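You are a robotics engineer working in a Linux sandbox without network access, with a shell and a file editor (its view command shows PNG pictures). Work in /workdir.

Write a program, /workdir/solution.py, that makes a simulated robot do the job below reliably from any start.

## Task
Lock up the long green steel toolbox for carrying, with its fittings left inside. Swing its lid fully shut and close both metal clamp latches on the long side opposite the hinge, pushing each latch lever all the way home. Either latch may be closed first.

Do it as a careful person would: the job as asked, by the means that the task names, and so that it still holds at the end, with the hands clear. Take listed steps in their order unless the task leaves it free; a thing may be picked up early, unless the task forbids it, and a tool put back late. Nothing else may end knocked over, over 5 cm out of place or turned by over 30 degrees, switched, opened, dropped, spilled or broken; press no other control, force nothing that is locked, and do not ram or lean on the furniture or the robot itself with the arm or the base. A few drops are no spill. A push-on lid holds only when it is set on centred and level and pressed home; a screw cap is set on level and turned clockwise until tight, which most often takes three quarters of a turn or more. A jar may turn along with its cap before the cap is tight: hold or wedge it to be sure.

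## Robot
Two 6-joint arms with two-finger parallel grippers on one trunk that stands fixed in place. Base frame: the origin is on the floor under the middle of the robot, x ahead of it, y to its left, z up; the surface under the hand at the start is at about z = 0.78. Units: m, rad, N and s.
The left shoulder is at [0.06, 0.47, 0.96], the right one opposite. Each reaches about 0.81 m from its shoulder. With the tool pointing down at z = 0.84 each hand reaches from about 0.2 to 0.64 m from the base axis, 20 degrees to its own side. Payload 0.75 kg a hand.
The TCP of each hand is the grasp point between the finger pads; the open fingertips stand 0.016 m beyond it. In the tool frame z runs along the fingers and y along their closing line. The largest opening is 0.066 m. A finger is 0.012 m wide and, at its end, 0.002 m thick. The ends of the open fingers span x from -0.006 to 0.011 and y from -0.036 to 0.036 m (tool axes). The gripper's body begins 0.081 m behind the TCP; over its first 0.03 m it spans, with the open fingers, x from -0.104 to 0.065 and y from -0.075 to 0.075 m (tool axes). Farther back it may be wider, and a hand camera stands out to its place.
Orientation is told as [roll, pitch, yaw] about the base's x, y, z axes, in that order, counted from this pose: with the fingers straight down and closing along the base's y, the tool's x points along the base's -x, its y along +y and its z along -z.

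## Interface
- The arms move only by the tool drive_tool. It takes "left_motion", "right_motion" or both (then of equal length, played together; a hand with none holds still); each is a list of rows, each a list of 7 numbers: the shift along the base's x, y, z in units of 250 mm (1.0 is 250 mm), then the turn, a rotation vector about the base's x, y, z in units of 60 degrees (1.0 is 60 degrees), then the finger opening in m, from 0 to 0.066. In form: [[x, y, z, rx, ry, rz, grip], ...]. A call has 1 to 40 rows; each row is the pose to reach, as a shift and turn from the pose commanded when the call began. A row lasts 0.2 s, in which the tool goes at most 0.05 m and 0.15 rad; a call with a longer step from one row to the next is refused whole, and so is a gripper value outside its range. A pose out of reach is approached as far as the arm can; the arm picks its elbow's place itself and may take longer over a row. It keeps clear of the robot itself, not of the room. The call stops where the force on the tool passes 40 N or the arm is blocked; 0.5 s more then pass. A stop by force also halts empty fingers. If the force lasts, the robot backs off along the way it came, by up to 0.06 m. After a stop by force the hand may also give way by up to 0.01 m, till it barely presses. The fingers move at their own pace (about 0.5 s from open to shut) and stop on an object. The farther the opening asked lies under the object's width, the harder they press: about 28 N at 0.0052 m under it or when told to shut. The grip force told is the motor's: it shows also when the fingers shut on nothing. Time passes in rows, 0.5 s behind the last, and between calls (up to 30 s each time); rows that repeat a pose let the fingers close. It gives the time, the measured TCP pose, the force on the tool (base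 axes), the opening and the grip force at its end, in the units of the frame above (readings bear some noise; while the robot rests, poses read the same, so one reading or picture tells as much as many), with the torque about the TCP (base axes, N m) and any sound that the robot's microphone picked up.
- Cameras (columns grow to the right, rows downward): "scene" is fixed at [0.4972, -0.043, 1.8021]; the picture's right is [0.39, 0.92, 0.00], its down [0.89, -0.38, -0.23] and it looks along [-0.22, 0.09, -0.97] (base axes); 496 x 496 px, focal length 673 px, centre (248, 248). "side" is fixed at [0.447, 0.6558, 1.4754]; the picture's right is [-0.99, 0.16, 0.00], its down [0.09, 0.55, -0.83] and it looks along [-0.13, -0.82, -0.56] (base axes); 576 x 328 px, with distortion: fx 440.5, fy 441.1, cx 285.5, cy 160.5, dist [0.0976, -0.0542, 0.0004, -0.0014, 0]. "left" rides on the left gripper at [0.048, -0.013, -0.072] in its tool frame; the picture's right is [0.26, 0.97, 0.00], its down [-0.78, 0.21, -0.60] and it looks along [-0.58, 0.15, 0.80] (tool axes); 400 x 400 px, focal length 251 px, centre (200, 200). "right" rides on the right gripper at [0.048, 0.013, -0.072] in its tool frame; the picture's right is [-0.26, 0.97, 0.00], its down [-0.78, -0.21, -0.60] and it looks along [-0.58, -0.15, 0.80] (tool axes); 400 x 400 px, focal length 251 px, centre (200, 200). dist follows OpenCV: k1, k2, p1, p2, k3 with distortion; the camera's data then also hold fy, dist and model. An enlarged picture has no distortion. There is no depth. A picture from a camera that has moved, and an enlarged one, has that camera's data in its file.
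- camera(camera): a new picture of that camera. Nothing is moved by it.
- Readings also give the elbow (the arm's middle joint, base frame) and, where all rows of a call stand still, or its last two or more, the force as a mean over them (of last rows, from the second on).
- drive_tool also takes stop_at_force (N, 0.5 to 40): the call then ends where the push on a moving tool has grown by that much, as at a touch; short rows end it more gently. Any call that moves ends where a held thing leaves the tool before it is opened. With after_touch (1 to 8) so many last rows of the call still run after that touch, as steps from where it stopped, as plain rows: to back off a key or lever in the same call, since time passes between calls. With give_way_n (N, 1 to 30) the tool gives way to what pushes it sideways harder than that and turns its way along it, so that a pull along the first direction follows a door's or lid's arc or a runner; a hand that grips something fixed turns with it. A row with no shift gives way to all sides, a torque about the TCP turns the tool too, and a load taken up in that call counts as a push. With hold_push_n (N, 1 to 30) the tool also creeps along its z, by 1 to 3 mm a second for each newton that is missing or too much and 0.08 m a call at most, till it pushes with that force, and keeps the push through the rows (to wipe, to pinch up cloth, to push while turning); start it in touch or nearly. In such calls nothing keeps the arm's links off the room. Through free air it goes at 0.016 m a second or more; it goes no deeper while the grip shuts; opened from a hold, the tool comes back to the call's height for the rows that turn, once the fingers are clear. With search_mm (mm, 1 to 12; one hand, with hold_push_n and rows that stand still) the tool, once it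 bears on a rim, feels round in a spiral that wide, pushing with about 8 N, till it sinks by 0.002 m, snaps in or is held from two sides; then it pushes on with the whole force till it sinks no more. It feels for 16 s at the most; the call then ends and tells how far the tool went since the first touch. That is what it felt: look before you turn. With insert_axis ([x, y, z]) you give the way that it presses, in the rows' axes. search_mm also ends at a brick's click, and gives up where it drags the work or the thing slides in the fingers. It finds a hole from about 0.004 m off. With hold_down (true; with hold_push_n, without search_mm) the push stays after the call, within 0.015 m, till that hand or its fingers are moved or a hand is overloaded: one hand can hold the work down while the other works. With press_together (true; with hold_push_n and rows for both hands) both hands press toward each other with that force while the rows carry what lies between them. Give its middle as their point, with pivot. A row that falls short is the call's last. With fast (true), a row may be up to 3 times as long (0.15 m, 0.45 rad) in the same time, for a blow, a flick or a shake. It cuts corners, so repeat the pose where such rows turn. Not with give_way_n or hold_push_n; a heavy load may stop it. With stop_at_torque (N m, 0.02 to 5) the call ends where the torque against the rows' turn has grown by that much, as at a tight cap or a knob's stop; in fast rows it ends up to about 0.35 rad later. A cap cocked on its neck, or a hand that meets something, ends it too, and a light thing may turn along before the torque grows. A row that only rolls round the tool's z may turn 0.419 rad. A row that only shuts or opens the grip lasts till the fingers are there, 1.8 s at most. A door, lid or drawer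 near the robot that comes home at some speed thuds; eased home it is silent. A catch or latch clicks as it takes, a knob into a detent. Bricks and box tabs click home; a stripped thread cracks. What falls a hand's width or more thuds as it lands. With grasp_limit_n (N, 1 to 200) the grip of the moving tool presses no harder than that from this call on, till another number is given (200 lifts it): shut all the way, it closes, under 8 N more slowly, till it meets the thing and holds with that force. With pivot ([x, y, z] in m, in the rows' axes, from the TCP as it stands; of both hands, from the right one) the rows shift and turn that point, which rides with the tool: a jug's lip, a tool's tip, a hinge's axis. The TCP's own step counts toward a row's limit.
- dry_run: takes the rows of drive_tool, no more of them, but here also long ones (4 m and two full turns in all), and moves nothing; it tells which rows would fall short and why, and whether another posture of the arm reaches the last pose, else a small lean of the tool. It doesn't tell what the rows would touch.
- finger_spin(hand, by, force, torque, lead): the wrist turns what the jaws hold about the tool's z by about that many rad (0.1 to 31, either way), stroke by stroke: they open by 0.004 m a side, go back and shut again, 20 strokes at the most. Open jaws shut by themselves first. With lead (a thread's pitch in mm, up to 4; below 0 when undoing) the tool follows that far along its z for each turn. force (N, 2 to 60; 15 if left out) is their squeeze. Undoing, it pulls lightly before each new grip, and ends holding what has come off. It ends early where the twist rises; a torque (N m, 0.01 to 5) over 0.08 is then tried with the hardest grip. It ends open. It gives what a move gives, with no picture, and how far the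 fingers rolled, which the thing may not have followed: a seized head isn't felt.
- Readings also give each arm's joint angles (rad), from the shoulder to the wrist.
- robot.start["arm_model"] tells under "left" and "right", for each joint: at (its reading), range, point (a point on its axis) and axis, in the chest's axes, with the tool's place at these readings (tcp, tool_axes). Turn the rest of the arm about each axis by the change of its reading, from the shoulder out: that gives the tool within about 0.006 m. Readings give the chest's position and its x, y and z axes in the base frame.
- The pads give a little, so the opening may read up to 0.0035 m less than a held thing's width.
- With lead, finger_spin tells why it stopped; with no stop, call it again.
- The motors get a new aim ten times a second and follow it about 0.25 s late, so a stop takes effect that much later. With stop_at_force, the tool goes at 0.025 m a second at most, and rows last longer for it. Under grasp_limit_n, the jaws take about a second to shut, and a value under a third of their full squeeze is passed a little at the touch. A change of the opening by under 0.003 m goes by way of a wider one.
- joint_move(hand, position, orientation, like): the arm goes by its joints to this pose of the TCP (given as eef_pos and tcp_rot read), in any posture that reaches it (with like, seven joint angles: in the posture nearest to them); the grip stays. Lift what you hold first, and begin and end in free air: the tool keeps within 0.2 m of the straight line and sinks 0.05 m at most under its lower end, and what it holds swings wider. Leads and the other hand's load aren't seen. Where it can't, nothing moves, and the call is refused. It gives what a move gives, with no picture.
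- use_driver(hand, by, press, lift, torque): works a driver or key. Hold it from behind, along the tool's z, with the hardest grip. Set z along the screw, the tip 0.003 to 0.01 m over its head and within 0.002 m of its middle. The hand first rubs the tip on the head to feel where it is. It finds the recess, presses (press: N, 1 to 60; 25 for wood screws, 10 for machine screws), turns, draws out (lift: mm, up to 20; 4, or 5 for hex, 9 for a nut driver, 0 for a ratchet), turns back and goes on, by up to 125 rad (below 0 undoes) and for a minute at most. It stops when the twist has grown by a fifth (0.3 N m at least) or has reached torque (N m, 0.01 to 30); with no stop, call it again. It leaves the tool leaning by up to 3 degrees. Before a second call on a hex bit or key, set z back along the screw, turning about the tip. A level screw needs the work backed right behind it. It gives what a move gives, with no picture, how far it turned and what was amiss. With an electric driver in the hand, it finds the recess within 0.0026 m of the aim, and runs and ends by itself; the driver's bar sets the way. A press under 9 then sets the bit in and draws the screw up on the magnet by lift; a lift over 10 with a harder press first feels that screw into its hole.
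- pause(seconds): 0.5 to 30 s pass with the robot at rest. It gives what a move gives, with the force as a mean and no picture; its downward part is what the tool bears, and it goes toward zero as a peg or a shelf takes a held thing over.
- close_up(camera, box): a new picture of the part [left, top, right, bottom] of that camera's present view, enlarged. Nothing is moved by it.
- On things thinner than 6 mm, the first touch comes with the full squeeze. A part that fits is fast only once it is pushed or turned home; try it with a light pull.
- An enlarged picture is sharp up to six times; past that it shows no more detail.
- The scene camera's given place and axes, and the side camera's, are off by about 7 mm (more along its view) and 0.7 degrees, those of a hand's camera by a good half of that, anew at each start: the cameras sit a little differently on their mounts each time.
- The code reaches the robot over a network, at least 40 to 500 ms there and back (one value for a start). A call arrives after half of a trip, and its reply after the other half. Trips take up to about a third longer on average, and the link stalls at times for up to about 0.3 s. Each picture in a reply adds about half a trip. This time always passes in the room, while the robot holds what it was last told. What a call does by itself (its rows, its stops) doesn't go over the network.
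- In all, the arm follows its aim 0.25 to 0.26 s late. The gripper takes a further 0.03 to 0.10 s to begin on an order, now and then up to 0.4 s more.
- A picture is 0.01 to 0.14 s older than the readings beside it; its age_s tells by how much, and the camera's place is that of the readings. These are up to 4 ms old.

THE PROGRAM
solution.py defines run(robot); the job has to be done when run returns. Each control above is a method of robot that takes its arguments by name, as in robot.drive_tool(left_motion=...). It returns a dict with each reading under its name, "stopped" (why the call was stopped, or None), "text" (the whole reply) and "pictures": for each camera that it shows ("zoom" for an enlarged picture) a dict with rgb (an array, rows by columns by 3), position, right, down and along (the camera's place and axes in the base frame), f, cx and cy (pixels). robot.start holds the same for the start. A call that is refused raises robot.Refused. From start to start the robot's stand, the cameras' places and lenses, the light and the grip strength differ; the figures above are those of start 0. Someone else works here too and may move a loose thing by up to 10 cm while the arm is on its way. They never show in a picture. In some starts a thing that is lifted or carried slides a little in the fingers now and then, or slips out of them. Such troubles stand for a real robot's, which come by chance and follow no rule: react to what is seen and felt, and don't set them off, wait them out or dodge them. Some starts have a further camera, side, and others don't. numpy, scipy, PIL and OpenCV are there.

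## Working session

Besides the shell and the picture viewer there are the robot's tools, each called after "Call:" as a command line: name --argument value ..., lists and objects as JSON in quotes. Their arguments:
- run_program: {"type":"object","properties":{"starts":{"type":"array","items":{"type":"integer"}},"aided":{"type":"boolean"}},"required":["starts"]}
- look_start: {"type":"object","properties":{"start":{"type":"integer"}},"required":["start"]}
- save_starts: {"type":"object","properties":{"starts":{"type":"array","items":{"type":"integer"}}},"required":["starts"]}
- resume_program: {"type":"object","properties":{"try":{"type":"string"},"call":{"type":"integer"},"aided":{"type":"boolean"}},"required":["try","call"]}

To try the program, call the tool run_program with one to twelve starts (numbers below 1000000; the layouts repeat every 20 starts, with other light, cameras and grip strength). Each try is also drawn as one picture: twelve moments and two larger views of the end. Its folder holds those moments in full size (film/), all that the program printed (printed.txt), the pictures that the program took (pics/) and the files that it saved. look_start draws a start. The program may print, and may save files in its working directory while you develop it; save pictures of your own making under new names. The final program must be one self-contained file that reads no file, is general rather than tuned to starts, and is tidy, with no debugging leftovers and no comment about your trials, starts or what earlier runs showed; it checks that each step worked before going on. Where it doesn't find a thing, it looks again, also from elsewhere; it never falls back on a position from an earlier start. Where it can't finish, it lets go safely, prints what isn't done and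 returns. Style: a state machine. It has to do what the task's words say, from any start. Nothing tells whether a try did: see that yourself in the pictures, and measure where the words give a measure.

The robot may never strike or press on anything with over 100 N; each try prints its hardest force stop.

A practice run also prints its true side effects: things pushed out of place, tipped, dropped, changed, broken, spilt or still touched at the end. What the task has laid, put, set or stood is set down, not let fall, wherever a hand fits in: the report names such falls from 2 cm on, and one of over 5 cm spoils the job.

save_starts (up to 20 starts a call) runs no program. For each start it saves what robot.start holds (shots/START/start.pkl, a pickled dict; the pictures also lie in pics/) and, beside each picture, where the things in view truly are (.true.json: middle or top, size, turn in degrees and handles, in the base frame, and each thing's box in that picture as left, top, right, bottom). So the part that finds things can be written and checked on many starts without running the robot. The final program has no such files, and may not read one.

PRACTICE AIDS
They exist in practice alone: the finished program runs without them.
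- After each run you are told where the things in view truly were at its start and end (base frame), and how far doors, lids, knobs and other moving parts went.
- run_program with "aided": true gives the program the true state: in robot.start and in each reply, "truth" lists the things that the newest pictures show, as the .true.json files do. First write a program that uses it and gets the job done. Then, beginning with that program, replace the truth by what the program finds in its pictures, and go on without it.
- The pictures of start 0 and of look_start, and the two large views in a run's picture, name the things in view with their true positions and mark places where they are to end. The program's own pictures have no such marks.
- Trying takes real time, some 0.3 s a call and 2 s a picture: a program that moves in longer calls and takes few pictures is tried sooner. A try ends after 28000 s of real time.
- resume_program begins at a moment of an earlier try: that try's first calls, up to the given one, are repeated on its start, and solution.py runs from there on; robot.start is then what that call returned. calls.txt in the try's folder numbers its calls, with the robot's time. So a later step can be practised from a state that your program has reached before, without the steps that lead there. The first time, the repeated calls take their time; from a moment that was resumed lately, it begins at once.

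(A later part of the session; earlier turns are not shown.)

```bash
cd /workdir && cat head.py vision.py
```

```text
"""Shuts the lid of the long green toolbox and closes both of its latches.

The toolbox is found by fitting a model of its edges to the pictures. A hand truly lies a
little off its readings, so before each touch its own camera measures where the fingertips
stand on the toolbox. Both hands take the lid between them and ease it down; then each
hand swings up the latch lever on its side and pushes it home.
"""
from collections import Counter
from dataclasses import dataclass
from enum import Enum, auto

from dataclasses import dataclass
import cv2
import numpy as np
from scipy.spatial.transform import Rotation as Rot

EX, EY, EZ = np.eye(3)

# ---------------------------------------------------------------------------
# The toolbox. Its frame: origin in the middle of its foot, x from the latches
# to the hinge, y along it, z up. Angles are in degrees, 0 is shut.
# ---------------------------------------------------------------------------
BENCH_Z = 0.78
HALF_X, HALF_Y, RIM_Z = 0.071, 0.187, 0.112
HINGE = np.array([0.072, 0.0, RIM_Z])
LID_PROFILE = [(0.001, 0.001), (0.143, 0.001), (0.143, 0.026),
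               (0.110, 0.058), (0.034, 0.058), (0.001, 0.026)]
LID_OPEN = 115.0
LATCH_Y = {"left": 0.085, "right": -0.075}
LEVER_OPEN = 110.0
# A lever's bars: from and to where along it, thickness, middle across it, width.
LEVER_BARS = [(0.033, 0.038, 0.004, 0.0, 0.024), (-0.002, 0.018, 0.002, 0.0, 0.016),
              (-0.001, 0.033, 0.003, 0.0096, 0.0034), (-0.001, 0.033, 0.003, -0.0096, 0.0034)]
PAINT, METAL = 1, 2


def on_lid(angle, out, up, y=0.0):
    """The point of the lid `out` from its hinge and `up` from its rim."""
    s, c = np.sin(np.radians(angle)), np.cos(np.radians(angle))
    return HINGE + [up * s - out * c, y, out * s + up * c]


def on_lever(side, angle, along, off=0.0):
    """The point `along` a latch lever from its pin and `off` its outer face."""
    s, c = np.sin(np.radians(angle)), np.cos(np.radians(angle))
    return np.array([-0.077 - along * s - off * c, LATCH_Y[side], 0.096 + along * c - off * s])


def prism(section, half, stuff, name, open_face=None):
    """Faces and edges of a cross-section drawn out along y to both sides."""
    a, b = np.array(section) - half * EY, np.array(section) + half * EY
    faces, edges = [a, b], []
    for i in range(len(a)):
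        j = (i + 1) % len(a)
        if i != open_face:
            faces.append(np.array([a[i], a[j], b[j], b[i]]))
        edges += [(a[i], a[j]), (b[i], b[j]), (a[i], b[i])]
    return [(f, stuff) for f in faces], [(p, q, name) for p, q in edges]


def toolbox_shape(lid, levers):
    """Faces and edges of the toolbox; `levers` gives the angle of each one drawn."""
    body = [(-HALF_X, 0, RIM_Z), (HALF_X, 0, RIM_Z), (HALF_X, 0, 0), (-HALF_X, 0, 0)]
    parts = [prism(body, HALF_Y, PAINT, "body", 0),
             prism([on_lid(lid, *p) for p in LID_PROFILE], HALF_Y, PAINT, "lid", 0)]
    for side, y in LATCH_Y.items():
        keeper = [(0.143, 0.009), (0.151, 0.009), (0.151, 0.016), (0.143, 0.016)]
        plate = [(-0.071, y, 0.088), (-0.074, y, 0.088), (-0.074, y, 0.104), (-0.071, y, 0.104)]
        parts.append(prism([on_lid(lid, *p, y) for p in keeper], 0.006, METAL, "keeper"))
        parts.append(prism(plate, 0.014, METAL, "plate"))
    for side, angle in levers.items():
        for start, end, thick, y, wide in LEVER_BARS:
            bar = [(start, -thick / 2), (end, -thick / 2), (end, thick / 2), (start, thick / 2)]
            parts.append(prism([on_lever(side, angle, *p) + y * EY for p in bar], wide / 2, METAL, side))
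    return [f for faces, _ in parts for f in faces], [e for _, edges in parts for e in edges]


def first_hit(faces, origin, rays):
    """For each ray: at what multiple of it the first face lies, and that face's stuff."""
    reach, stuff = np.full(len(rays), np.inf), np.zeros(len(rays), int)
    for corners, face_stuff in faces:
        sides = np.roll(corners, -1, axis=0) - corners
        normal = np.cross(sides[0], sides[1])
        inward = np.cross(normal, sides)
        t = (corners[0] - origin) @ normal / (rays @ normal + 1e-18)
        inside = ((origin + t[:, None] * rays) @ inward.T >= (corners * inward).sum(1)).all(1)
        nearer = inside & (t > 0) & (t < reach)
        reach[nearer], stuff[nearer] = t[nearer], face_stuff
    return reach, stuff


@dataclass
class Pose:
    """A rigid placement: axes (as columns) and origin."""
    axes: np.ndarray
    origin: np.ndarray

    def __call__(self, points):
        return np.asarray(points) @ self.axes.T + self.origin

    def __matmul__(self, other):
        return Pose(self.axes @ other.axes, self(other.origin))

    @property
    def inverse(self):
        return Pose(self.axes.T, -self.axes.T @ self.origin)

    @property
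    def yaw(self):
        return np.arctan2(-self.axes[0, 1], self.axes[1, 1])


def on_bench(x, y, yaw):
    return Pose(Rot.from_rotvec(yaw * EZ).as_matrix(), np.array([x, y, BENCH_Z]))


# ---------------------------------------------------------------------------
# Pictures, and the fit of the toolbox's edges to them
# ---------------------------------------------------------------------------
BLURS = (6.0, 3.0, 1.2)
CHANCE = 0.25       # edge strength that speaks neither for nor against a fit


class View:
    """A picture with its camera, and maps of brightness and of green paint."""

    def __init__(self, picture, hidden=()):
        rgb = picture["rgb"]
        self.f, self.centre = picture["f"], np.array([picture["cx"], picture["cy"]]) - 0.5
        if picture.get("dist") is not None:
            ideal = np.array([[self.f, 0, self.centre[0]], [0, self.f, self.centre[1]], [0, 0, 1]])
            lens = ideal.copy()
            lens[1, 1] = picture.get("fy", self.f)
            rgb = cv2.undistort(rgb, lens, np.array(picture["dist"], float), None, ideal)
        axes = np.array([picture["right"], picture["down"], picture["along"]], float).T
        self.camera = Pose(Rot.from_matrix(axes).as_matrix(), np.array(picture["position"], float))
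        self.rgb = rgb
        self.size = np.array(rgb.shape[1::-1])
        self.logs = np.log(cv2.GaussianBlur(rgb.astype(np.float32), (0, 0), 0.7) + 10)
        r, g, b = np.moveaxis(self.logs, 2, 0)
        self.green = np.minimum(g - 0.6 * r - 0.4 * b, 2 * (g - b))
        self.free = np.ones(rgb.shape[:2], np.uint8)
        for outline in hidden:
            cv2.fillPoly(self.free, [np.int32(outline)], 0)
        self.free = cv2.erode(self.free, np.ones((7, 7)), borderValue=0)
        maps = np.dstack([(r + g) / 2, np.clip(self.green, 0.05, 0.35)])
        self.slopes = {blur: self._slopes(maps, blur) for blur in BLURS}

    def _slopes(self, maps, blur):
        """Gradients, scaled so that a step in a map reads as its height."""
        free = self.free[..., None].astype(np.float32)
        smooth = cv2.GaussianBlur(maps * free, (0, 0), blur)
        smooth /= cv2.GaussianBlur(free, (0, 0), blur)[..., None] + 1e-4
        dy, dx = np.gradient(smooth, axis=(0, 1))
        return 2.5 * blur * np.dstack([dx, dy])

    def pixels(self, points):
        """Pixels of points given in the camera's frame."""
        return self.f * points[..., :2] / np.maximum(points[..., 2:], 1e-3) + self.centre

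    def rays(self, pixels):
        return np.c_[(pixels - self.centre) / self.f, np.ones(len(pixels))]

    def look_up(self, table, pixels):
        """Values of a map at pixels, and which of these pixels are in plain view."""
        u, v = np.moveaxis(np.clip(np.rint(pixels), 0, self.size - 1).astype(int), -1, 0)
        return table[v, u], self.free[v, u] > 0

    def strength(self, edges, pixels, blur):
        """How well (0 to 1) the picture bears out each edge point if it lies at `pixels`."""
        slopes, free = self.look_up(self.slopes[blur], pixels)
        nx, ny = edges.normals.T
        light, paint = (slopes[..., k] * nx + slopes[..., k + 2] * ny for k in (0, 1))
        light_along, paint_along = (slopes[..., k] * ny - slopes[..., k + 2] * nx for k in (0, 1))
        light = np.maximum(np.abs(light) - np.abs(light_along), 0)
        outline = np.maximum(paint - np.abs(paint_along), 0)
        step = np.where(edges.outline, 3 * outline, light + np.abs(paint))
        return np.where(free, step / (step + 0.15), CHANCE), free


@dataclass
class Edges:
    """Points on the edges that a camera can see; outline normals point at the paint."""
    points: np.ndarray
    normals: np.ndarray
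    outline: np.ndarray
    parts: np.ndarray
    weights: np.ndarray


def visible_edges(view, shape, pose, margin=0):
    """Edge points of `shape`, evenly spread over the picture and a margin round it."""
    faces, lines = shape
    to_camera = view.camera.inverse @ pose
    found = []
    for p, q, part in lines:
        count = int(np.linalg.norm(q - p) / 0.001) + 3
        points = np.linspace(p, q, count)
        seen = to_camera(points)
        pixels = view.pixels(seen)
        steps = np.gradient(pixels, axis=0)
        lengths = np.linalg.norm(steps, axis=1) + 1e-9
        spacing = 6 if part in ("body", "lid") else 2
        keep = np.diff(np.floor(np.cumsum(lengths) / spacing + 0.5), prepend=0) > 0
        keep &= (seen[:, 2] > 0.02) & (pixels > -margin).all(1) & (pixels < view.size + margin).all(1)
        keep[[0, -1]] = False
        normals = steps[:, ::-1] * [1, -1] / lengths[:, None]
        found.append((points[keep], pixels[keep], normals[keep], np.full(keep.sum(), part)))
    points, pixels, normals, parts = (np.concatenate(column) for column in zip(*found))
    eye, back = to_camera.inverse.origin, to_camera.axes
    reach, _ = first_hit(faces, eye, points - eye)
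    ahead, behind = (first_hit(faces, eye, view.rays(pixels + k * normals) @ back)[1] for k in (1.5, -1.5))
    metal = ~np.isin(parts, ("body", "lid"))
    keep = (reach > 0.998) & np.where(metal, (ahead == METAL) != (behind == METAL),
                                      (ahead != METAL) & (behind != METAL) & (ahead + behind > 0))
    outline = ~metal & (ahead != behind)
    normals[behind > ahead] *= -1
    weights = np.where(outline, 1.5, 1.0)
    return Edges(points[keep], normals[keep], outline[keep], parts[keep], weights[keep])


@dataclass
class Fit:
    pose: Pose
    score: float        # summed evidence beyond chance
    support: float      # share of the edge points in view that lie on an edge of the picture

    @property
    def sound(self):
        return self.score > 40 and self.support > 0.62


class Fitter:
    """Seeks the toolbox's pose near a guess; `spread` is the guess's standard error
    along and about the base's axes, the turns being about `pivot`."""

    def __init__(self, view, shape, guess, pivot, spread):
        self.view, self.shape, self.guess = view, shape, guess
        self.pivot, self.spread = np.asarray(pivot), np.asarray(spread)
        self.random = np.random.default_rng(0)

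    def pose(self, x):
        turn = Rot.from_rotvec(x[3:] * self.spread[3:]).as_matrix()
        return Pose(turn, self.pivot - turn @ self.pivot + x[:3] * self.spread[:3]) @ self.guess

    def pixels(self, edges, xs):
        camera, xs = self.view.camera, np.atleast_2d(xs) * self.spread
        turns = camera.axes.T @ Rot.from_rotvec(xs[:, 3:]).as_matrix()
        shifts = (self.pivot + xs[:, :3] - camera.origin) @ camera.axes
        points = (self.guess(edges.points) - self.pivot) @ turns.transpose(0, 2, 1) + shifts[:, None]
        return self.view.pixels(points)

    def scores(self, edges, xs, blur):
        evidence = [(self.view.strength(edges, self.pixels(edges, some), blur)[0] - CHANCE) @ edges.weights
                    for some in np.array_split(xs, len(xs) // 200 + 1)]
        return np.concatenate(evidence) - 0.5 * (xs ** 2).sum(1)

    def candidates(self, count):
        """Distinct likely poses, from a swarm that climbs ever sharper edge maps."""
        edges = visible_edges(self.view, self.shape, self.guess, margin=60)
        xs = 1.2 * self.random.standard_normal((3000, 6))
        xs[0] = 0
        scores = self.scores(edges, xs, BLURS[0])
        xs = xs[np.argsort(-scores)[:40]]
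        for blur, step in [(BLURS[0], 0.35)] * 3 + [(BLURS[0], 0.2)] * 2 + [(BLURS[1], 0.15)] * 3:
            tries = xs[:, None] + step * self.random.standard_normal((len(xs), 20, 6))
            tries[:, 0] = xs
            scores = self.scores(edges, tries.reshape(-1, 6), blur).reshape(len(xs), -1)
            xs, scores = tries[np.arange(len(xs)), scores.argmax(1)], scores.max(1)
        chosen = []
        for x in xs[np.argsort(-scores)]:
            if all(np.linalg.norm(x - other) > 0.7 for other in chosen):
                chosen.append(x)
        return chosen[:count]

    def snap(self, x):
        """Draws the edges onto the strongest steps near them, by robust least squares."""
        for reach in (12, 8, 5, 3):
            edges = visible_edges(self.view, self.shape, self.pose(x))
            if len(edges.points) < 20:
                return Fit(self.pose(x), 0.0, 0.0)
            offsets = np.arange(-reach, reach + 1.0)
            for _ in range(2):
                start = self.pixels(edges, x)[0]
                strength, free = self.view.strength(edges, start + offsets[:, None, None] * edges.normals, BLURS[2])
                liking = (strength * free * np.exp(-0.3 * (offsets[:, None] / reach) ** 2)) ** 8 + 1e-12
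                near = liking * (np.abs(offsets[:, None] - offsets[liking.argmax(0)]) < 2)
                wanted = offsets @ near / near.sum(0)
                trust = edges.weights * np.clip((strength * free).max(0) - CHANCE, 0, None) * free[reach]
                across = ((self.pixels(edges, x + 0.01 * np.eye(6)) - start) * edges.normals).sum(2).T / 0.01
                move = np.zeros(6)
                for _ in range(5):
                    w = trust / (1 + ((across @ move - wanted) / (0.35 * reach)) ** 2) ** 2 / 4
                    move = np.linalg.solve(across.T * w @ across + np.eye(6), across.T * w @ wanted - x)
                x = x + move
        pixels = self.pixels(edges, x)[0] + np.arange(-1, 2)[:, None, None] * edges.normals
        strength, free = self.view.strength(edges, pixels, BLURS[2])
        strength, weights = strength.max(0), edges.weights * free[1]
        support = (strength > 0.4) @ weights / max(weights.sum(), 60)
        return Fit(self.pose(x), (strength - CHANCE) @ weights - 0.5 * x @ x, support)

    def best(self):
        return max((self.snap(x) for x in self.candidates(5)), key=lambda fit: fit.score)


def search(view):
    """The toolbox's fit and lid angle from a view that shows it anywhere, or None."""
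    paint = cv2.morphologyEx(np.uint8(view.green > 0.2) * view.free, cv2.MORPH_OPEN, np.ones((5, 5)))
    count, _, stats, middles = cv2.connectedComponentsWithStats(paint)
    for patch in 1 + np.argsort(-stats[1:, cv2.CC_STAT_AREA])[:min(count - 1, 2)]:
        eye, ray = view.camera.origin, view.camera.axes @ view.rays(middles[[patch]])[0]
        if ray[2] > -0.1:
            continue
        spot = eye + ray * (BENCH_Z + RIM_Z - eye[2]) / ray[2]
        found = []
        for lid, ahead in ((LID_OPEN, 0.04), (0.0, 0.0)):
            shape, pose = toolbox_shape(lid, {}), on_bench(spot[0] - ahead, spot[1], 0.0)
            for spread in ((0.04, 0.04, 0.01, 0.03, 0.03, 0.25), (0.015, 0.015, 0.01, 0.03, 0.03, 0.1)):
                fit = Fitter(view, shape, pose, spot, spread).best()
                pose = levelled(fit.pose)
            found.append((fit, lid))
        fit, lid = max(found, key=lambda pair: pair[0].score * pair[0].support)
        if fit.sound:
            return fit, lid
    return None


def levelled(pose):
    """The toolbox standing on the bench where a fit has the middle of its rim."""
    return on_bench(*pose(RIM_Z * EZ)[:2], pose.yaw)


def lever_angle(view, pose, side):
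    """The angle at which a lever of the shut toolbox best matches the picture."""
    nudges = np.mgrid[-1:2, -1:2].reshape(2, -1).T[:, None]

    def evidence(angle):
        edges = visible_edges(view, toolbox_shape(0.0, {side: angle}), pose)
        pixels = view.pixels((view.camera.inverse @ pose)(edges.points))
        strength, free = view.strength(edges, pixels + nudges, BLURS[2])
        metal = ~np.isin(edges.parts, ("body", "lid"))
        return ((strength - 0.3) * free * metal).sum(1).max()

    return max(np.arange(0.0, LEVER_OPEN + 1, 5), key=evidence)


# The outline of an open finger, in the tool's axes from the hand's tip.
FINGER = np.array([(0.019, 0.053, -0.0315), (0.0145, 0.034, 0.0),
                   (0.0045, 0.033, 0.0), (-0.0085, 0.037, -0.0305)])
FINGERS = (FINGER, FINGER * [1, -1, 1])


class HandCamera:
    """A camera on a hand. It learns from the open fingers how it sits on its mount."""

    def __init__(self, picture, tip):
        self.shift, self.certainty = np.zeros(3), 0.0
        self.view(picture, tip)

    def view(self, picture, tip):
        """The picture with its camera's true place, and the open fingers left out."""
        plain = View(picture)
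        to_camera = plain.camera.inverse @ tip
        self.calibrate(plain, to_camera)
        hidden = []
        for finger in FINGERS:
            a, b, c, d = plain.pixels(to_camera(finger - self.shift))
            hidden.append([b + 8 * (a - b), b, c, c + 8 * (d - c)])
        return View({**picture, "position": plain.camera.origin + tip.axes @ self.shift}, hidden)

    def calibrate(self, view, to_camera):
        points = np.array([np.linspace(p, q, 22)[1:-1] for f in FINGERS for p, q in zip(f, f[1:])])
        steps = np.gradient(view.pixels(to_camera(points)), axis=1).reshape(-1, 2)
        normals = steps[:, ::-1] * [1, -1] / np.linalg.norm(steps, axis=1, keepdims=True)
        edges = Edges(points.reshape(-1, 3), normals, np.zeros(len(steps), bool), None, None)
        grid, shift = np.mgrid[-7:8, -7:8, -7:8].reshape(3, -1).T, np.zeros(3)
        for blur, pitch in ((BLURS[1], 0.0019), (BLURS[2], 0.0003)):
            shifts = shift + pitch * grid
            pixels = view.pixels(to_camera(edges.points - shifts[:, None]))
            scores = view.strength(edges, pixels, blur)[0].mean(1)
            shift = shifts[scores.argmax()]
        if scores.max() > self.certainty:
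            self.shift, self.certainty = shift, scores.max()
```

```bash
cd /workdir && ls runs | tail -12; ls runs/011_start24 runs/011_start24/film; cat runs/011_start24/printed.txt; cat debug.py; cat sect.sh
```

```text
009_start6
010_start4
010_start5
010_start7
011_start20
011_start21
011_start22
011_start23
011_start24
011_start25
011_start26
011_start27
runs/011_start24:
calls.txt
film
film.png
fit_006_left.jpg
fit_007_right.jpg
fit_009_left.jpg
fit_010_right.jpg
fit_013_left.jpg
fit_014_right.jpg
fit_041_left.jpg
fit_043_left.jpg
fit_046_left.jpg
fit_055_left.jpg
fit_057_left.jpg
fit_059_left.jpg
fit_061_left.jpg
fit_073_left.jpg
fit_075_left.jpg
fit_088_left.jpg
fit_092_right.jpg
fit_094_right.jpg
fit_097_right.jpg
fit_110_right.jpg
fit_113_right.jpg
fit_125_right.jpg
log.txt
pics
printed.txt
solution.py

runs/011_start24/film:
00_0s.png
01_24s.png
02_41s.png
03_55s.png
04_76s.png
05_100s.png
06_129s.png
07_160s.png
08_195s.png
09_222s.png
10_263s.png
11_296s.png
The left lever was let go early: stopped in row 2 (left hand): the held thing left the tool; the commanded pose is now the measured one
The left lever was let go early: stopped in row 2 (left hand): the held thing left the tool; the commanded pose is now the measured one
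Done: the lid is shut and both latches are closed.


# ======== practice logging only ========
import pickle, time
np.set_printoptions(suppress=True, linewidth=200, precision=1)
LOG = open("log.txt", "w"); TRUTH = {}; CUR = {}
def log(*a): print(*a, file=LOG, flush=True)
def tstate():
    g = lambda k, f: TRUTH.get(k, {}).get(f)
    if not TRUTH: return ""
    return f"lid={g('green toolbox lid','now')} L={g('rear green toolbox latch','now')} R={g('front green toolbox latch','now')} box={g('hip-roof toolbox','centre')},{g('hip-roof toolbox','yaw')},{g('hip-roof toolbox','tilt')}"
_note = Arms.note
def note(self, reply):
    for t in reply.get("truth", []): TRUTH[t["name"]] = t
    CUR["n"] = CUR.get("n", 0) + 1
    extra = [l for l in reply["text"].split("\n") if l and not l.startswith(("left_", "right_", "chest", "t:", "left joints", "right joints"))]
    if extra and "pictures" not in reply or any("heard" in l for l in extra): log("    !!", extra)
    return _note(self, reply)
Arms.note = note
_drive = Arms.drive
def drive(self, paths, options):
    try: _drive(self, paths, options)
    finally:
        job = CUR["job"]; s = ""
        for h, p in paths.items():
            f = job.frames.get(h); t = self.tip(h).origin
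            s += f" {h[0]}:{(f.inverse(t) if f else t)*1000} lag{(t-p[-1].origin)*1000} g{self.opening(h)*1000:.0f}"
        log(f"  #{CUR['n']} t={self.reading['t']:.1f} n={len(p)}{s} {tstate()}")
Arms.drive = drive
_reach = Arms.can_reach
def can_reach(self, hand, poses):
    CUR["n"] = CUR.get("n", 0) + 1
    r = _reach(self, hand, poses); log("  can_reach", hand, r); return r
Arms.can_reach = can_reach
def save(view, shape, pose, name):
    im = cv2.resize(((view.rgb[:, :, ::-1] / 255.) ** .7 * 255).astype(np.uint8), None, fx=2, fy=2, interpolation=cv2.INTER_CUBIC)
    e = visible_edges(view, shape, pose); px = view.pixels((view.camera.inverse @ pose)(e.points))
    for p, f in zip(px, view.strength(e, px, 1.2)[1]):
        if f: cv2.circle(im, tuple(int(round(v)) for v in (p + .5) * 2 - .5), 1, (255, 0, 255), -1)
    cv2.putText(im, name, (5, 30), 0, 1, (0, 255, 255), 2); cv2.imwrite(f"fit_{name}.jpg", im)
_view = Job.view
SHOTS = []
def view(self, camera):
    CUR["view"] = _view(self, camera); return CUR["view"]
Job.view = view
_adopt = Job.adopt
def adopt(self, hand, fit, most=0.05):
    old = self.frames[hand].origin
    save(CUR["view"], toolbox_shape(self.lid, self.levers), fit.pose, f"{CUR['n']:03d}_{hand}")
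    try: _adopt(self, hand, fit, most)
    finally: log(f"  #{CUR['n']} look {hand} score {fit.score:.0f} sup {fit.support:.2f} change {(self.frames[hand].origin-old)*1000} origin {self.frames[hand].origin*1000} rot {np.degrees(Rot.from_matrix(fit.pose.axes@self.box.axes.T).as_rotvec())} levers { {k: float(v) for k, v in self.levers.items()} } cal {self.cameras[hand].certainty:.2f} {tstate()}")
Job.adopt = adopt
_refit = Job.refit
def refit(self, hand, view, fit, lid):
    r = _refit(self, hand, view, fit, lid)
    if lid: log(f"  ajar {hand} {lid}: shut {fit.score:.0f}/{fit.support:.2f} ajar {r.score:.0f}")
    return r
Job.refit = refit
def wrap(name):
    f = getattr(Job, name)
    def g(self):
        CUR["job"] = self; log(f"== {name} (call {CUR.get('n', 0)}) {tstate()}")
        try: r = f(self)
        except Exception as e:
            log("  EXC", repr(e)); raise
        if name == "survey" and self.box: log("  box", self.box.origin * 1000, np.degrees(self.box.yaw).round(1), "lid", self.lid)
        return r
    setattr(Job, name, g)
for _s in State: wrap(_s.name.lower())
#!/bin/sh
# sect.sh dir from to
awk "/== $2/{p=1} /== $3/{p=0} p" runs/$1/log.txt | sed 's/  */ /g; s/\[ /[/g; s/ \]/]/g; s/\.[0-9] / /g; s/\.[0-9]\]/]/g; s/t=[0-9.]* //; s/\. / /g; s/ origin.*levers/ /' | cut -c1-190
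```

```bash
cd /workdir && ./sect.sh 011_start24 reach_latch finish | head -70
```

```text
== reach_latch (call 41) 
 #42 n=17 l:[-163 87 128] lag[-1 2 7] g66 
 #43 look left score 178 sup 0.87 change [15 13 -8]  {'left': 110.0} cal 0.76 
== raise_lever (call 43) 
 #44 n=6 l:[-127 84 102] lag[-3 2 7] g66 
 #45 n=1 l:[-124 85 100] lag[-3 2 7] g66 
 #46 look left score 165 sup 0.87 change [0 -0 2]  {'left': 110.0} cal 0.76 
 #47 n=3 l:[-100 89 79] lag[-4 7 3] g66 
 #48 n=1 l:[-98 84 81] lag[-4 7 2] g66 
 #49 n=1 l:[-97 85 81] lag[-3 7 2] g23 
 #50 n=2 l:[-98 84 82] lag[-1 7 -9.] g23 
 #51 n=2 l:[-101 84 89] lag[-1 7 -13.] g23 
 #52 n=2 l:[-101 85 101.] lag[-3 7 -16] g22 
 #53 n=1 l:[-101 85 101.] lag[0 0 0.] g66 
 #54 n=2 l:[-133 83 102] lag[2 -1 -8] g66 
 #55 look left score 156 sup 0.86 change [-1 -0 -0]  {'left': 80.0} cal 0.76 
== check_latch (call 55) 
 #56 n=17 l:[-127 172 190] lag[-0 -2 -5] g66 
 #57 look left score 196 sup 0.84 change [-14 -15 5]  {'left': 70.0} cal 0.76 
== reach_latch (call 57) 
 #58 n=17 l:[-162 81 129] lag[-0 -3 8] g66 
 #59 look left score 160 sup 0.82 change [14 15 -9]  {'left': 70.0} cal 0.76 
== raise_lever (call 59) 
 #60 n=5 l:[-125 84 123] lag[-0 -4 8] g66 
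 #61 look left score 126 sup 0.90 change [0 -0 3]  {'left': 70.0} cal 0.76 
 #62 n=3 l:[-100 90 99] lag[-2 1 2] g66 
 #63 n=1 l:[-98 83 104] lag[-1 0 2] g66 
 #64 n=1 l:[-98 83 104] lag[-0 -1 2] g66 
 #65 n=1 l:[-97 84 104] lag[-0 -0 1] g24 
 #66 n=1 l:[-97 84 104] lag[-1 -1 -3] g24 
 #67 n=1 l:[-98 84 104] lag[-2 -1 -8] g24 
 #68 n=2 l:[-96 84 107] lag[-5 -2 -14] g24 
 #69 n=1 l:[-95 84 110] lag[-7 -2 -17] g23 
 #70 n=2 l:[-92 86 115] lag[-9 -1 -20] g22 
 #71 n=1 l:[-92 86 115.] lag[-0 0 -0] g66 
 #72 n=2 l:[-125 83 117] lag[2 -2 -7] g66 
 #73 look left score 149 sup 0.90 change [-0 0 -0.]  {'left': 40.0} cal 0.76 
== push_lever (call 73) 
 #74 n=1 l:[-132 84 122] lag[1 -2 -7] g66 
 #75 look left score 147 sup 0.88 change [-0 -0 -0]  {'left': 40.0} cal 0.76 
 #76 n=1 l:[-132 85 123] lag[0 -1 -6] g0 
 #77 n=3 l:[-112 88 124] lag[-2 2 1] g0 
 #78 n=1 l:[-108 85 117] lag[-1 2 3] g0 
 #79 n=1 l:[-107 84 116] lag[-0 1 3] g0 
 #80 n=2 l:[-103 85 116] lag[-1 2 -1] g0 
 #81 n=4 l:[-97 85 120] lag[-2 3 -7] g0 
 #82 n=4 l:[-89 84 125] lag[-1 2 -12] g0 
 !! ['heard: click']
 #83 n=5 l:[-80 85 128] lag[-2 3 -15] g0 
 #84 n=2 l:[-79 83 130] lag[-3 2 -17.] g0 
 #85 n=4 l:[-123 78 147] lag[2 -3 -10] g0 
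 #86 n=1 l:[-124 79 148] lag[1 -2 -9] g66 
== check_latch (call 86) 
 #87 n=17 l:[-128 173 190] lag[-1 -1 -5] g66 
 #88 look left score 183 sup 0.83 change [-13 -14 6]  {'left': 0.0} cal 0.76 
 #89 n=5 l:[-131 182 299] lag[2 -4 -10] g66 
 #90 n=6 l:[-156 340 332] lag[3 -7 2] g66 r:[-173 -242 334.] lag[-1 -0 4.] g66 
== check_latch (call 90) 
 #91 n=7 r:[-129 -167 205] lag[-2 -2 9] g66 
 #92 look right score 170 sup 0.80 change [-9 10 0]  {'left': 0.0, 'right': 110.0} cal 0.77 
== reach_latch (call 92) 
 #93 n=17 r:[-163 -75 128] lag[-1 -0 7] g66 
 #94 look right score 166 sup 0.88 change [0 -2 -4]  {'left': 0.0, 'right': 110.0} cal 0.77 
== raise_lever (call 94) 
 #95 n=5 r:[-127 -77 100] lag[-3 -2 6] g66 
 #96 n=1 r:[-124 -78 99] lag[-2 -6 4] g66 
 #97 look right score 176 sup 0.84 change [0 0 0]  {'left': 0.0, 'right': 110.0} cal 0.77 
 #98 n=3 r:[-100 -75 82] lag[-4 -7 4.] g66 
 #99 n=1 r:[-98 -74 82] lag[-3 -6 3] g66 
 #100 n=1 r:[-97 -74 82] lag[-2 -6 3] g24 
```

View /workdir/runs/011_start24/film.png

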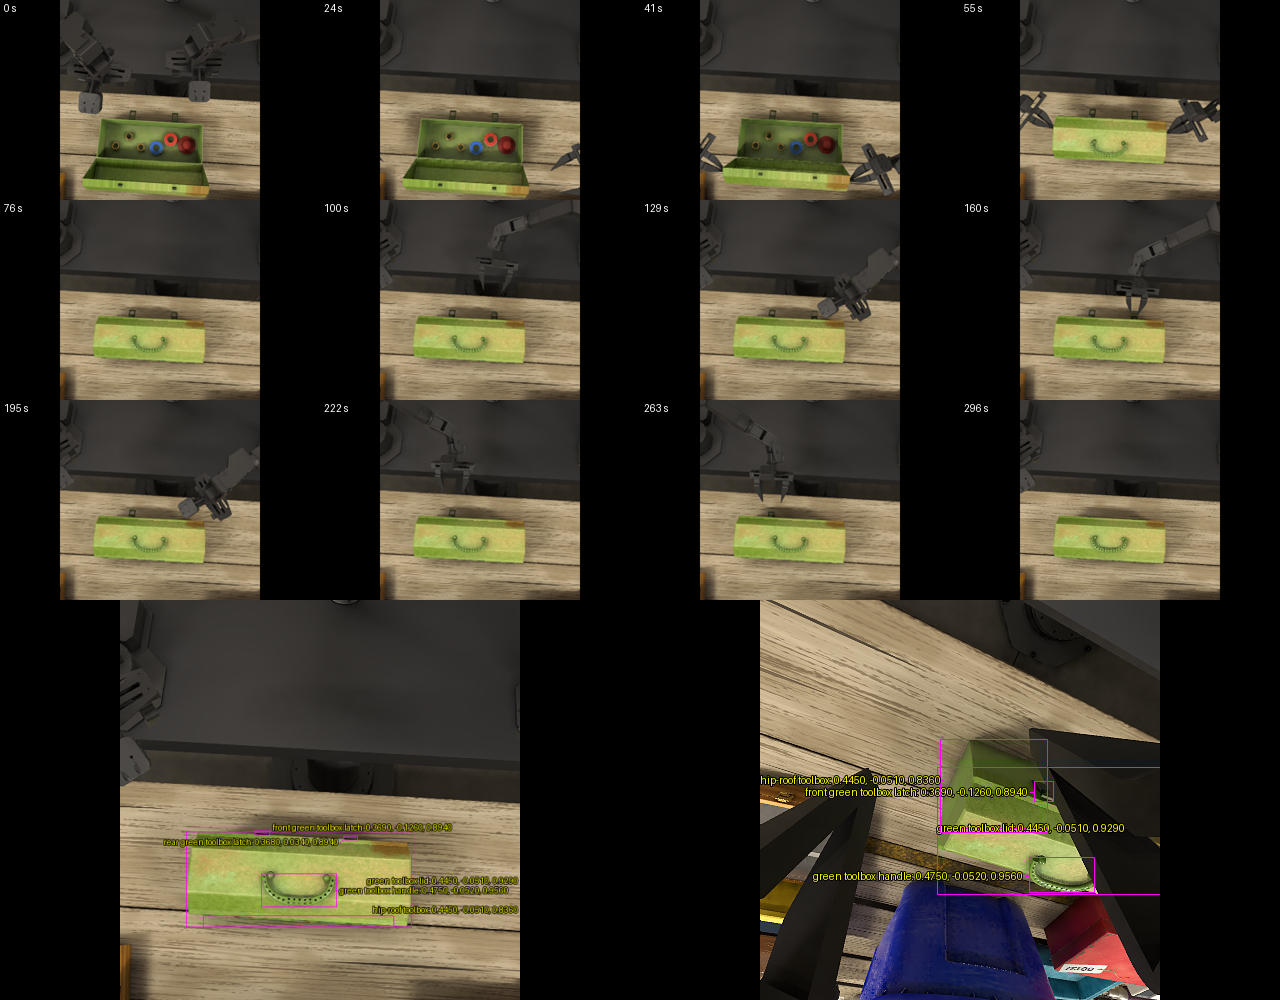

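```bash
cd /workdir && for r in 009_start6 010_start4 010_start5 010_start7 011_start2{0,1,2,3,5,6,7}; do echo "--- $r"; ./sect.sh $r raise_lever push_lever | grep -E "g(1[0-9]|2[0-9]) |look|!!" | sed 's/box=.*//; s/lid=[^ ]* //' | awk '/look/{if(p)print; p=0; next} {p=1; print}' | cut -c1-120; done
```

```text
--- 009_start6
 #51 n=1 l:[-98 84 76] lag[-2 5 2] g24 L=110 R=110 
 #52 n=2 l:[-100 84 77] lag[-1 5 -9] g24 L=105 R=110 
 #53 n=2 l:[-102 85 85] lag[-3 5 -13.] g24 L=88 R=110 
 #54 n=3 l:[-100 85 98] lag[-4 6 -15] g24 L=60 R=110 
 #55 n=1 l:[-99 86 99] lag[-5 7 -16] g23 L=58 R=110 
 #56 n=2 l:[-92 87 109] lag[-5 9 -19] g21 L=28 R=110 
 #60 look left score 169 sup 0.86 change [0 1 -0]  {'left': 10.0} cal 0.79 L=14 R=110 
 #86 n=1 r:[-96 -74 77] lag[-2 -7 4] g24 L=0 R=110 
 #87 n=2 r:[-98 -75 77] lag[-0 -7 -6] g24 L=0 R=106 
 #88 n=2 r:[-102 -75 84] lag[-1 -7 -12] g24 L=0 R=91 
 #89 n=3 r:[-102 -75 96] lag[-5 -7 -17] g24 L=0 R=66 
 #90 n=1 r:[-100 -75 100] lag[-6 -8 -17] g24 L=0 R=57 
 #91 n=2 r:[-91 -75 110] lag[-5 -8 -19.] g24 L=0 R=26 
 #92 n=1 r:[-91 -75 111] lag[-4 -8 -19] g24 L=0 R=25 
 !! ["right joints allow a turn about the tool's z of: [1.047, -4.887]", 'heard: click', 'stopped in row 2 (right hand):
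 #93 n=2 r:[-83 -76 119] lag[-4 -10 -19] g22 L=0 R=-0 
 #96 look right score 192 sup 0.92 change [-1 0 -0]  {'left': 0.0, 'right': 10.0} cal 0.77 L=0 R=0 
--- 010_start4
 #50 n=1 l:[-96 84 83] lag[-2 5 0] g24 L=110 R=110 
 #51 n=2 l:[-97 84 84.] lag[-1 4 -9] g24 L=108 R=110 
 #52 n=2 l:[-100 84 90] lag[-2 3 -11] g24 L=96 R=110 
 #53 n=2 l:[-101 84 99] lag[-6 3 -14] g24 L=82 R=110 
 #54 n=1 l:[-100 84 101] lag[-9 2 -15] g24 L=78 R=110 
 #55 n=2 l:[-92 85 110] lag[-9 2 -14] g24 L=59 R=110 
 #56 n=2 l:[-83 85 116] lag[-8 2 -13] g24 L=37 R=110 
 #57 n=1 l:[-83 85 117] lag[-6 2 -12] g24 L=36 R=110 
 #60 look left score 140 sup 0.87 change [1 -0 -0]  {'left': 45.0} cal 0.77 L=36 R=110 
 #88 n=1 r:[-96 -75 82] lag[-2 -6 1] g24 L=0 R=110 
 #89 n=2 r:[-97 -75 83] lag[-0 -6 -8] g24 L=0 R=108 
 #90 n=2 r:[-100 -74 90] lag[-2 -5 -11] g24 L=0 R=94 
 #91 n=2 r:[-100 -74 99] lag[-5 -5 -14.] g24 L=0 R=79 
 #92 n=1 r:[-99 -74 102] lag[-7 -5 -13] g24 L=0 R=74 
 #93 n=2 r:[-93 -74 110] lag[-8 -4 -14] g23 L=0 R=58 
 #94 n=2 r:[-86 -76 111] lag[-9 -6 -18] g23 L=0 R=53 
 #95 n=1 r:[-85 -76 112] lag[-9 -8 -22] g23 L=0 R=52 
 #98 look right score 167 sup 0.89 change [7 -1 3.]  {'left': 0.0, 'right': 50.0} cal 0.80 L=0 R=49 
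--- 010_start5
 #50 n=1 l:[-95 84 83] lag[-0 6 1] g24 L=110 R=110 
 #51 n=2 l:[-96 84 83] lag[1 5 -7] g24 L=108 R=110 
 #52 n=2 l:[-100 84 91] lag[0 4 -9] g24 L=92 R=110 
 #53 n=2 l:[-101 83 100] lag[-3 3 -11.] g24 L=76 R=110 
 #54 n=1 l:[-100 83 102] lag[-7 2 -10] g24 L=72 R=110 
 #55 n=2 l:[-93 85 109] lag[-8 2 -11] g24 L=57 R=110 
 #56 n=2 l:[-86 85 115] lag[-9 2 -11] g24 L=39 R=110 
 #59 look left score 170 sup 0.88 change [0 0 -0]  {'left': 40.0} cal 0.78 L=37 R=110 
 #87 n=1 r:[-95 -73 84.] lag[-1 -4 2] g25 L=0 R=110 
 #88 n=2 r:[-95 -73 84.] lag[1 -2 -6] g25 L=0 R=109 
 #89 n=2 r:[-100 -73 90.] lag[-0 -1 -9] g25 L=0 R=97 
 #90 n=2 r:[-101 -74 99] lag[-4 -1 -12] g25 L=0 R=81 
 #91 n=1 r:[-100 -74 103] lag[-8 0 -11] g25 L=0 R=76 
 #92 n=2 r:[-94 -74 111] lag[-9 0 -10] g24 L=0 R=59 
 #93 n=1 r:[-92 -75 112] lag[-9 0 -9.] g24 L=0 R=57 
 #94 n=2 r:[-84 -75 115] lag[-8 -0 -9] g24 L=0 R=41 
 #97 look right score 153 sup 0.92 change [1 -2 0]  {'left': 0.0, 'right': 50.0} cal 0.79 L=0 R=40 
--- 010_start7
 #51 n=1 l:[-96 85 84] lag[-2 5 2.] g24 L=110 R=110 
 #52 n=2 l:[-97 85 83] lag[-0 6 -7] g24 L=109 R=110 
 #53 n=2 l:[-100 85 89] lag[-2 6 -11] g24 L=98 R=110 
 #54 n=2 l:[-101 85 97] lag[-6 6 -16] g24 L=83 R=110 
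 #55 n=1 l:[-100 84 101] lag[-9 6 -17] g24 L=76 R=110 
 #56 n=2 l:[-92 85 110] lag[-9 6 -17] g23 L=53 R=110 
 !! ['heard: click', 'stopped in row 2 (left hand): the held thing left the tool; the commanded pose is now the measured
 #57 n=2 l:[-81 87 117] lag[-5 8 -16] g15 L=0 R=110 
 #60 look left score 185 sup 0.94 change [-0 -1 -0]  {'left': 15.0} cal 0.79 L=0 R=110 
 #84 n=1 r:[-96 -75 85.] lag[-2 -5 2] g24 L=0 R=110 
 #85 n=2 r:[-97 -75 85] lag[-1 -6 -7.] g24 L=0 R=108 
 #86 n=2 r:[-100 -75 91] lag[-2 -6 -10] g24 L=0 R=98 
 #87 n=2 r:[-100 -75 99] lag[-6 -7 -14] g24 L=0 R=84 
 #88 n=1 r:[-95 -75 104] lag[-5 -8 -14] g24 L=0 R=74 
 #89 n=1 r:[-91 -75 110] lag[-5 -8 -14] g24 L=0 R=60 
 #90 n=2 r:[-84 -75 117] lag[-4 -8 -13.] g24 L=0 R=41 
 #91 n=1 r:[-83 -75 117] lag[-3 -9 -11] g24 L=0 R=40 
 #94 look right score 167 sup 0.88 change [2 -0 2]  {'left': 0.0, 'right': 40.0} cal 0.78 L=0 R=39 
--- 011_start20
 #49 n=1 l:[-99 84 85.] lag[-3 3 1] g24 
 #50 n=2 l:[-99 84 84] lag[-2 2 -9] g24 
 #51 n=2 l:[-101 84 93] lag[-3 2 -11] g24 
 #52 n=2 l:[-101 85 101] lag[-6 2 -15] g24 
 #53 n=1 l:[-99 85 105] lag[-7 3 -14] g24 
 #54 n=2 l:[-92 85 114] lag[-6 3 -14] g24 
 #55 n=1 l:[-91 85 114] lag[-4 4 -14.] g24 
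 #56 n=2 l:[-85 85 119] lag[-4 5 -15] g24 
 #57 n=1 l:[-85 86 119] lag[-3 6 -16] g24 
 #60 look left score 153 sup 0.87 change [-0 2 0]  {'left': 30.0} cal 0.73 
 #87 n=1 r:[-97 -74 82] lag[-2 -4 2] g24 
 #88 n=2 r:[-98 -74 82] lag[-0 -4 -8] g24 
 #89 n=2 r:[-102 -73 90] lag[-2 -2 -11] g24 
 #90 n=2 r:[-102 -75 99] lag[-5 -2 -15] g23 
 #91 n=1 r:[-102 -75 102] lag[-9 -3 -17] g23 
 #92 n=2 r:[-89 -79 113] lag[-4 -7 -17] g14 
 #95 look right score 165 sup 0.90 change [-2 0 -0]  {'left': 0.0, 'right': 35.0} cal 0.74 
--- 011_start21
 #50 n=1 l:[-98 83 82] lag[-2 4 2] g25 
 #51 n=2 l:[-100 83 83] lag[-2 2 -7] g25 
 #52 n=2 l:[-102 83 90.] lag[-4 1 -10] g25 
 #53 n=2 l:[-103 84 102] lag[-8 0 -12] g24 
 #54 n=1 l:[-101 84 105] lag[-10 0 -11] g24 
 #55 n=2 l:[-93 87 112] lag[-9 2 -12] g24 
 #56 n=1 l:[-91 87 113] lag[-6 4 -12] g24 
 #57 n=2 l:[-84 87 119] lag[-4 7 -13] g24 
 #58 n=1 l:[-83 86 121] lag[-2 8 -13] g24 
 #61 look left score 152 sup 0.88 change [4 3 -1]  {'left': 40.0} cal 0.76 
 #89 n=1 r:[-97 -74 81] lag[-3 -5 1] g22 
 #90 n=2 r:[-99 -74 83] lag[-1 -4 -8] g22 
 #91 n=2 r:[-102 -73 92] lag[-3 -3 -9] g22 
 #92 n=2 r:[-101 -74 103.] lag[-5 -2 -10] g22 
 #93 n=1 r:[-101 -74 103] lag[-8 -1 -11] g22 
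 #94 n=2 r:[-94 -74 114] lag[-8 -1 -10] g22 
 #95 n=2 r:[-86 -74 119] lag[-8 -1 -11] g22 
 #98 look right score 178 sup 0.86 change [1 -1 3]  {'left': 0.0, 'right': 10.0} cal 0.78 
--- 011_start22
 #48 n=1 l:[-97 84 82] lag[-2 5 1] g24 
 #49 n=2 l:[-98 84 82] lag[0 4 -9] g24 
 #50 n=2 l:[-101 84 92] lag[-0 4 -10] g24 
 #51 n=2 l:[-102 84 102] lag[-4 4 -12] g24 
 #52 n=1 l:[-102 84 103] lag[-7 3 -12] g24 
 #53 n=2 l:[-94 84 113] lag[-7 3 -13] g24 
 #54 n=2 l:[-84 84 119] lag[-6 3 -14] g24 
 #55 n=1 l:[-84 84 120.] lag[-5 3 -14] g24 
 #58 look left score 147 sup 0.86 change [-2 -0 -2]  {'left': 25.0} cal 0.78 
 #84 n=1 r:[-98 -73 81] lag[-2 -3 1] g24 
 #85 n=2 r:[-99 -74 82] lag[-1 -2 -8] g24 
 #86 n=2 r:[-102 -74 91] lag[-2 -1 -10] g24 
 #87 n=2 r:[-102 -73 101] lag[-6 -0 -12] g24 
 #88 n=1 r:[-101 -73 105] lag[-8 0 -11] g24 
 #89 n=2 r:[-93 -76 112.] lag[-8 -0 -12] g23 
 #90 n=1 r:[-93 -76 112] lag[-8 -2 -14] g22 
 !! ['heard: click', 'stopped in row 2 (right hand): the held thing left the tool; the commanded pose is now the measure
 #91 n=2 r:[-82 -77 118] lag[-4 -5 -16] g12 
 #94 look right score 180 sup 0.92 change [0 -2 -0]  {'left': 0.0, 'right': 15.0} cal 0.76 
--- 011_start23
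 #50 n=1 l:[-97 85 81] lag[-1 5 1] g24 
 #51 n=2 l:[-100 85 84] lag[-1 6 -7] g23 
 #52 n=2 l:[-102 85 90] lag[-2 6 -10] g23 
 #53 n=2 l:[-101 85 102] lag[-5 7 -11] g23 
 #54 n=1 l:[-99 85 103] lag[-5 7 -11] g23 
 #55 n=2 l:[-94 85 110] lag[-6 7 -14] g22 
 #56 n=1 l:[-90 88 114] lag[-2 11 -13] g14 
 #59 look left score 136 sup 0.86 change [-2 -2 -0]  {'left': 35.0} cal 0.78 
 #87 n=1 r:[-97 -74 83.] lag[-0 -8 1] g24 
 #88 n=2 r:[-98 -74 83] lag[1 -7 -8.] g24 
 #89 n=2 r:[-101 -74 87] lag[0 -7 -14] g24 
 #90 n=3 r:[-102 -74 100] lag[-3 -6 -17] g24 
 #91 n=1 r:[-102 -74 103] lag[-6 -5 -18] g24 
 #92 n=2 r:[-95 -74 115] lag[-7 -4 -16] g24 
 #93 n=1 r:[-94 -73 115] lag[-8 -3 -14] g24 
 #94 n=2 r:[-86 -73 119] lag[-8 -2 -15] g24 
 #95 n=1 r:[-84 -74 120] lag[-6 -1 -16] g24 
 #98 look right score 159 sup 0.86 change [-0 0 0]  {'left': 0.0, 'right': 30.0} cal 0.75 
--- 011_start25
 #50 n=1 l:[-97 84 82.] lag[-1 5 2] g24 
 #51 n=2 l:[-98 84 82] lag[0 4 -8.] g24 
 #52 n=2 l:[-101 84 92] lag[-1 4 -8] g24 
 #53 n=2 l:[-102 83 100] lag[-4 2 -12] g24 
 #54 n=1 l:[-102 83 103] lag[-8 1 -13] g24 
 #55 n=2 l:[-94 84 115] lag[-8 1 -11] g24 
 #56 n=1 l:[-94 84 115] lag[-9 0 -9] g24 
 #57 n=2 l:[-87 84 120] lag[-9 -0 -9] g24 
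 #60 look left score 158 sup 0.89 change [-0 -0 -0]  {'left': 35.0} cal 0.76 
 #86 n=1 r:[-97 -74 82.] lag[-2 -5 2] g24 
 #87 n=2 r:[-98 -74 82] lag[-0 -4 -8] g24 
 #88 n=2 r:[-102 -74 90] lag[-2 -4 -11] g24 
 #89 n=2 r:[-101 -74 101] lag[-5 -4 -14.] g24 
 #90 n=1 r:[-101 -75 103] lag[-7 -4 -14] g24 
 #91 n=2 r:[-93 -75 114.] lag[-6 -4 -14] g23 
 #92 n=2 r:[-82 -79 119] lag[-2 -9 -15] g14 
 #95 look right score 167 sup 0.86 change [-1 0 -1]  {'left': 5.0, 'right': 10.0} cal 0.76 
--- 011_start26
 #49 n=1 l:[-95 84 82] lag[-1 5 1] g24 
 #50 n=2 l:[-98 84 84] lag[1 5 -7] g24 
 #51 n=2 l:[-101 84 91.] lag[0 5 -10] g24 
 #52 n=2 l:[-102 85 101] lag[-2 5 -12] g24 
 #53 n=1 l:[-101 85 103] lag[-4 6 -13] g24 
 #54 n=2 l:[-93 85 113] lag[-4 7 -13] g24 
 #55 n=2 l:[-85 85 118] lag[-3 7 -15] g22 
 #58 look left score 161 sup 0.86 change [0 -0 -1.]  {'left': 30.0} cal 0.74 
 #86 n=1 r:[-97 -74 82] lag[-2 -6 2] g24 
 #87 n=2 r:[-97 -74 82] lag[0 -5 -8] g24 
 #88 n=2 r:[-101 -74 91] lag[0 -5 -10] g24 
 #89 n=2 r:[-101 -75 101] lag[-2 -6 -13] g24 
 #90 n=1 r:[-101 -75 102] lag[-4 -6 -15] g24 
 #91 n=2 r:[-96 -75 112] lag[-7 -6 -16] g24 
 #92 n=1 r:[-94 -75 114] lag[-8 -7 -15] g24 
 #93 n=2 r:[-85 -75 120] lag[-7 -7 -15] g24 
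 #96 look right score 163 sup 0.88 change [-1 -0 -0]  {'left': 0.0, 'right': 30.0} cal 0.79 
--- 011_start27
 #49 n=1 l:[-97 84 81] lag[-3 5 1] g24 
 #50 n=2 l:[-97 84 82] lag[-0 4 -9] g24 
 #51 n=2 l:[-101 84 91] lag[-0 3 -11] g24 
 #52 n=2 l:[-101 84 102] lag[-3 3 -12] g24 
 #53 n=1 l:[-101 84 105] lag[-5 3 -11] g24 
 #54 n=2 l:[-98 85 110] lag[-10 3 -14] g24 
 #55 n=1 l:[-93 85 115] lag[-9 3 -12] g24 
 #56 n=2 l:[-85 85 120] lag[-9 4 -13] g24 
 #59 look left score 156 sup 0.88 change [-0 -0 -2]  {'left': 30.0} cal 0.77 
 #87 n=1 r:[-96 -74 81] lag[-1 -4 1] g24 
 #88 n=2 r:[-99 -75 82] lag[-0 -5 -9] g24 
 #89 n=2 r:[-102 -75 91] lag[-2 -5 -12.] g24 
 #90 n=2 r:[-101 -75 101] lag[-5 -5 -14] g24 
 #91 n=1 r:[-99 -75 105] lag[-5 -5 -12] g24 
 #92 n=2 r:[-92 -74 114.] lag[-4 -5 -12] g22 
 #95 look right score 170 sup 0.88 change [-0 -0 -0]  {'left': 0.0, 'right': 40.0} cal 0.80 
```

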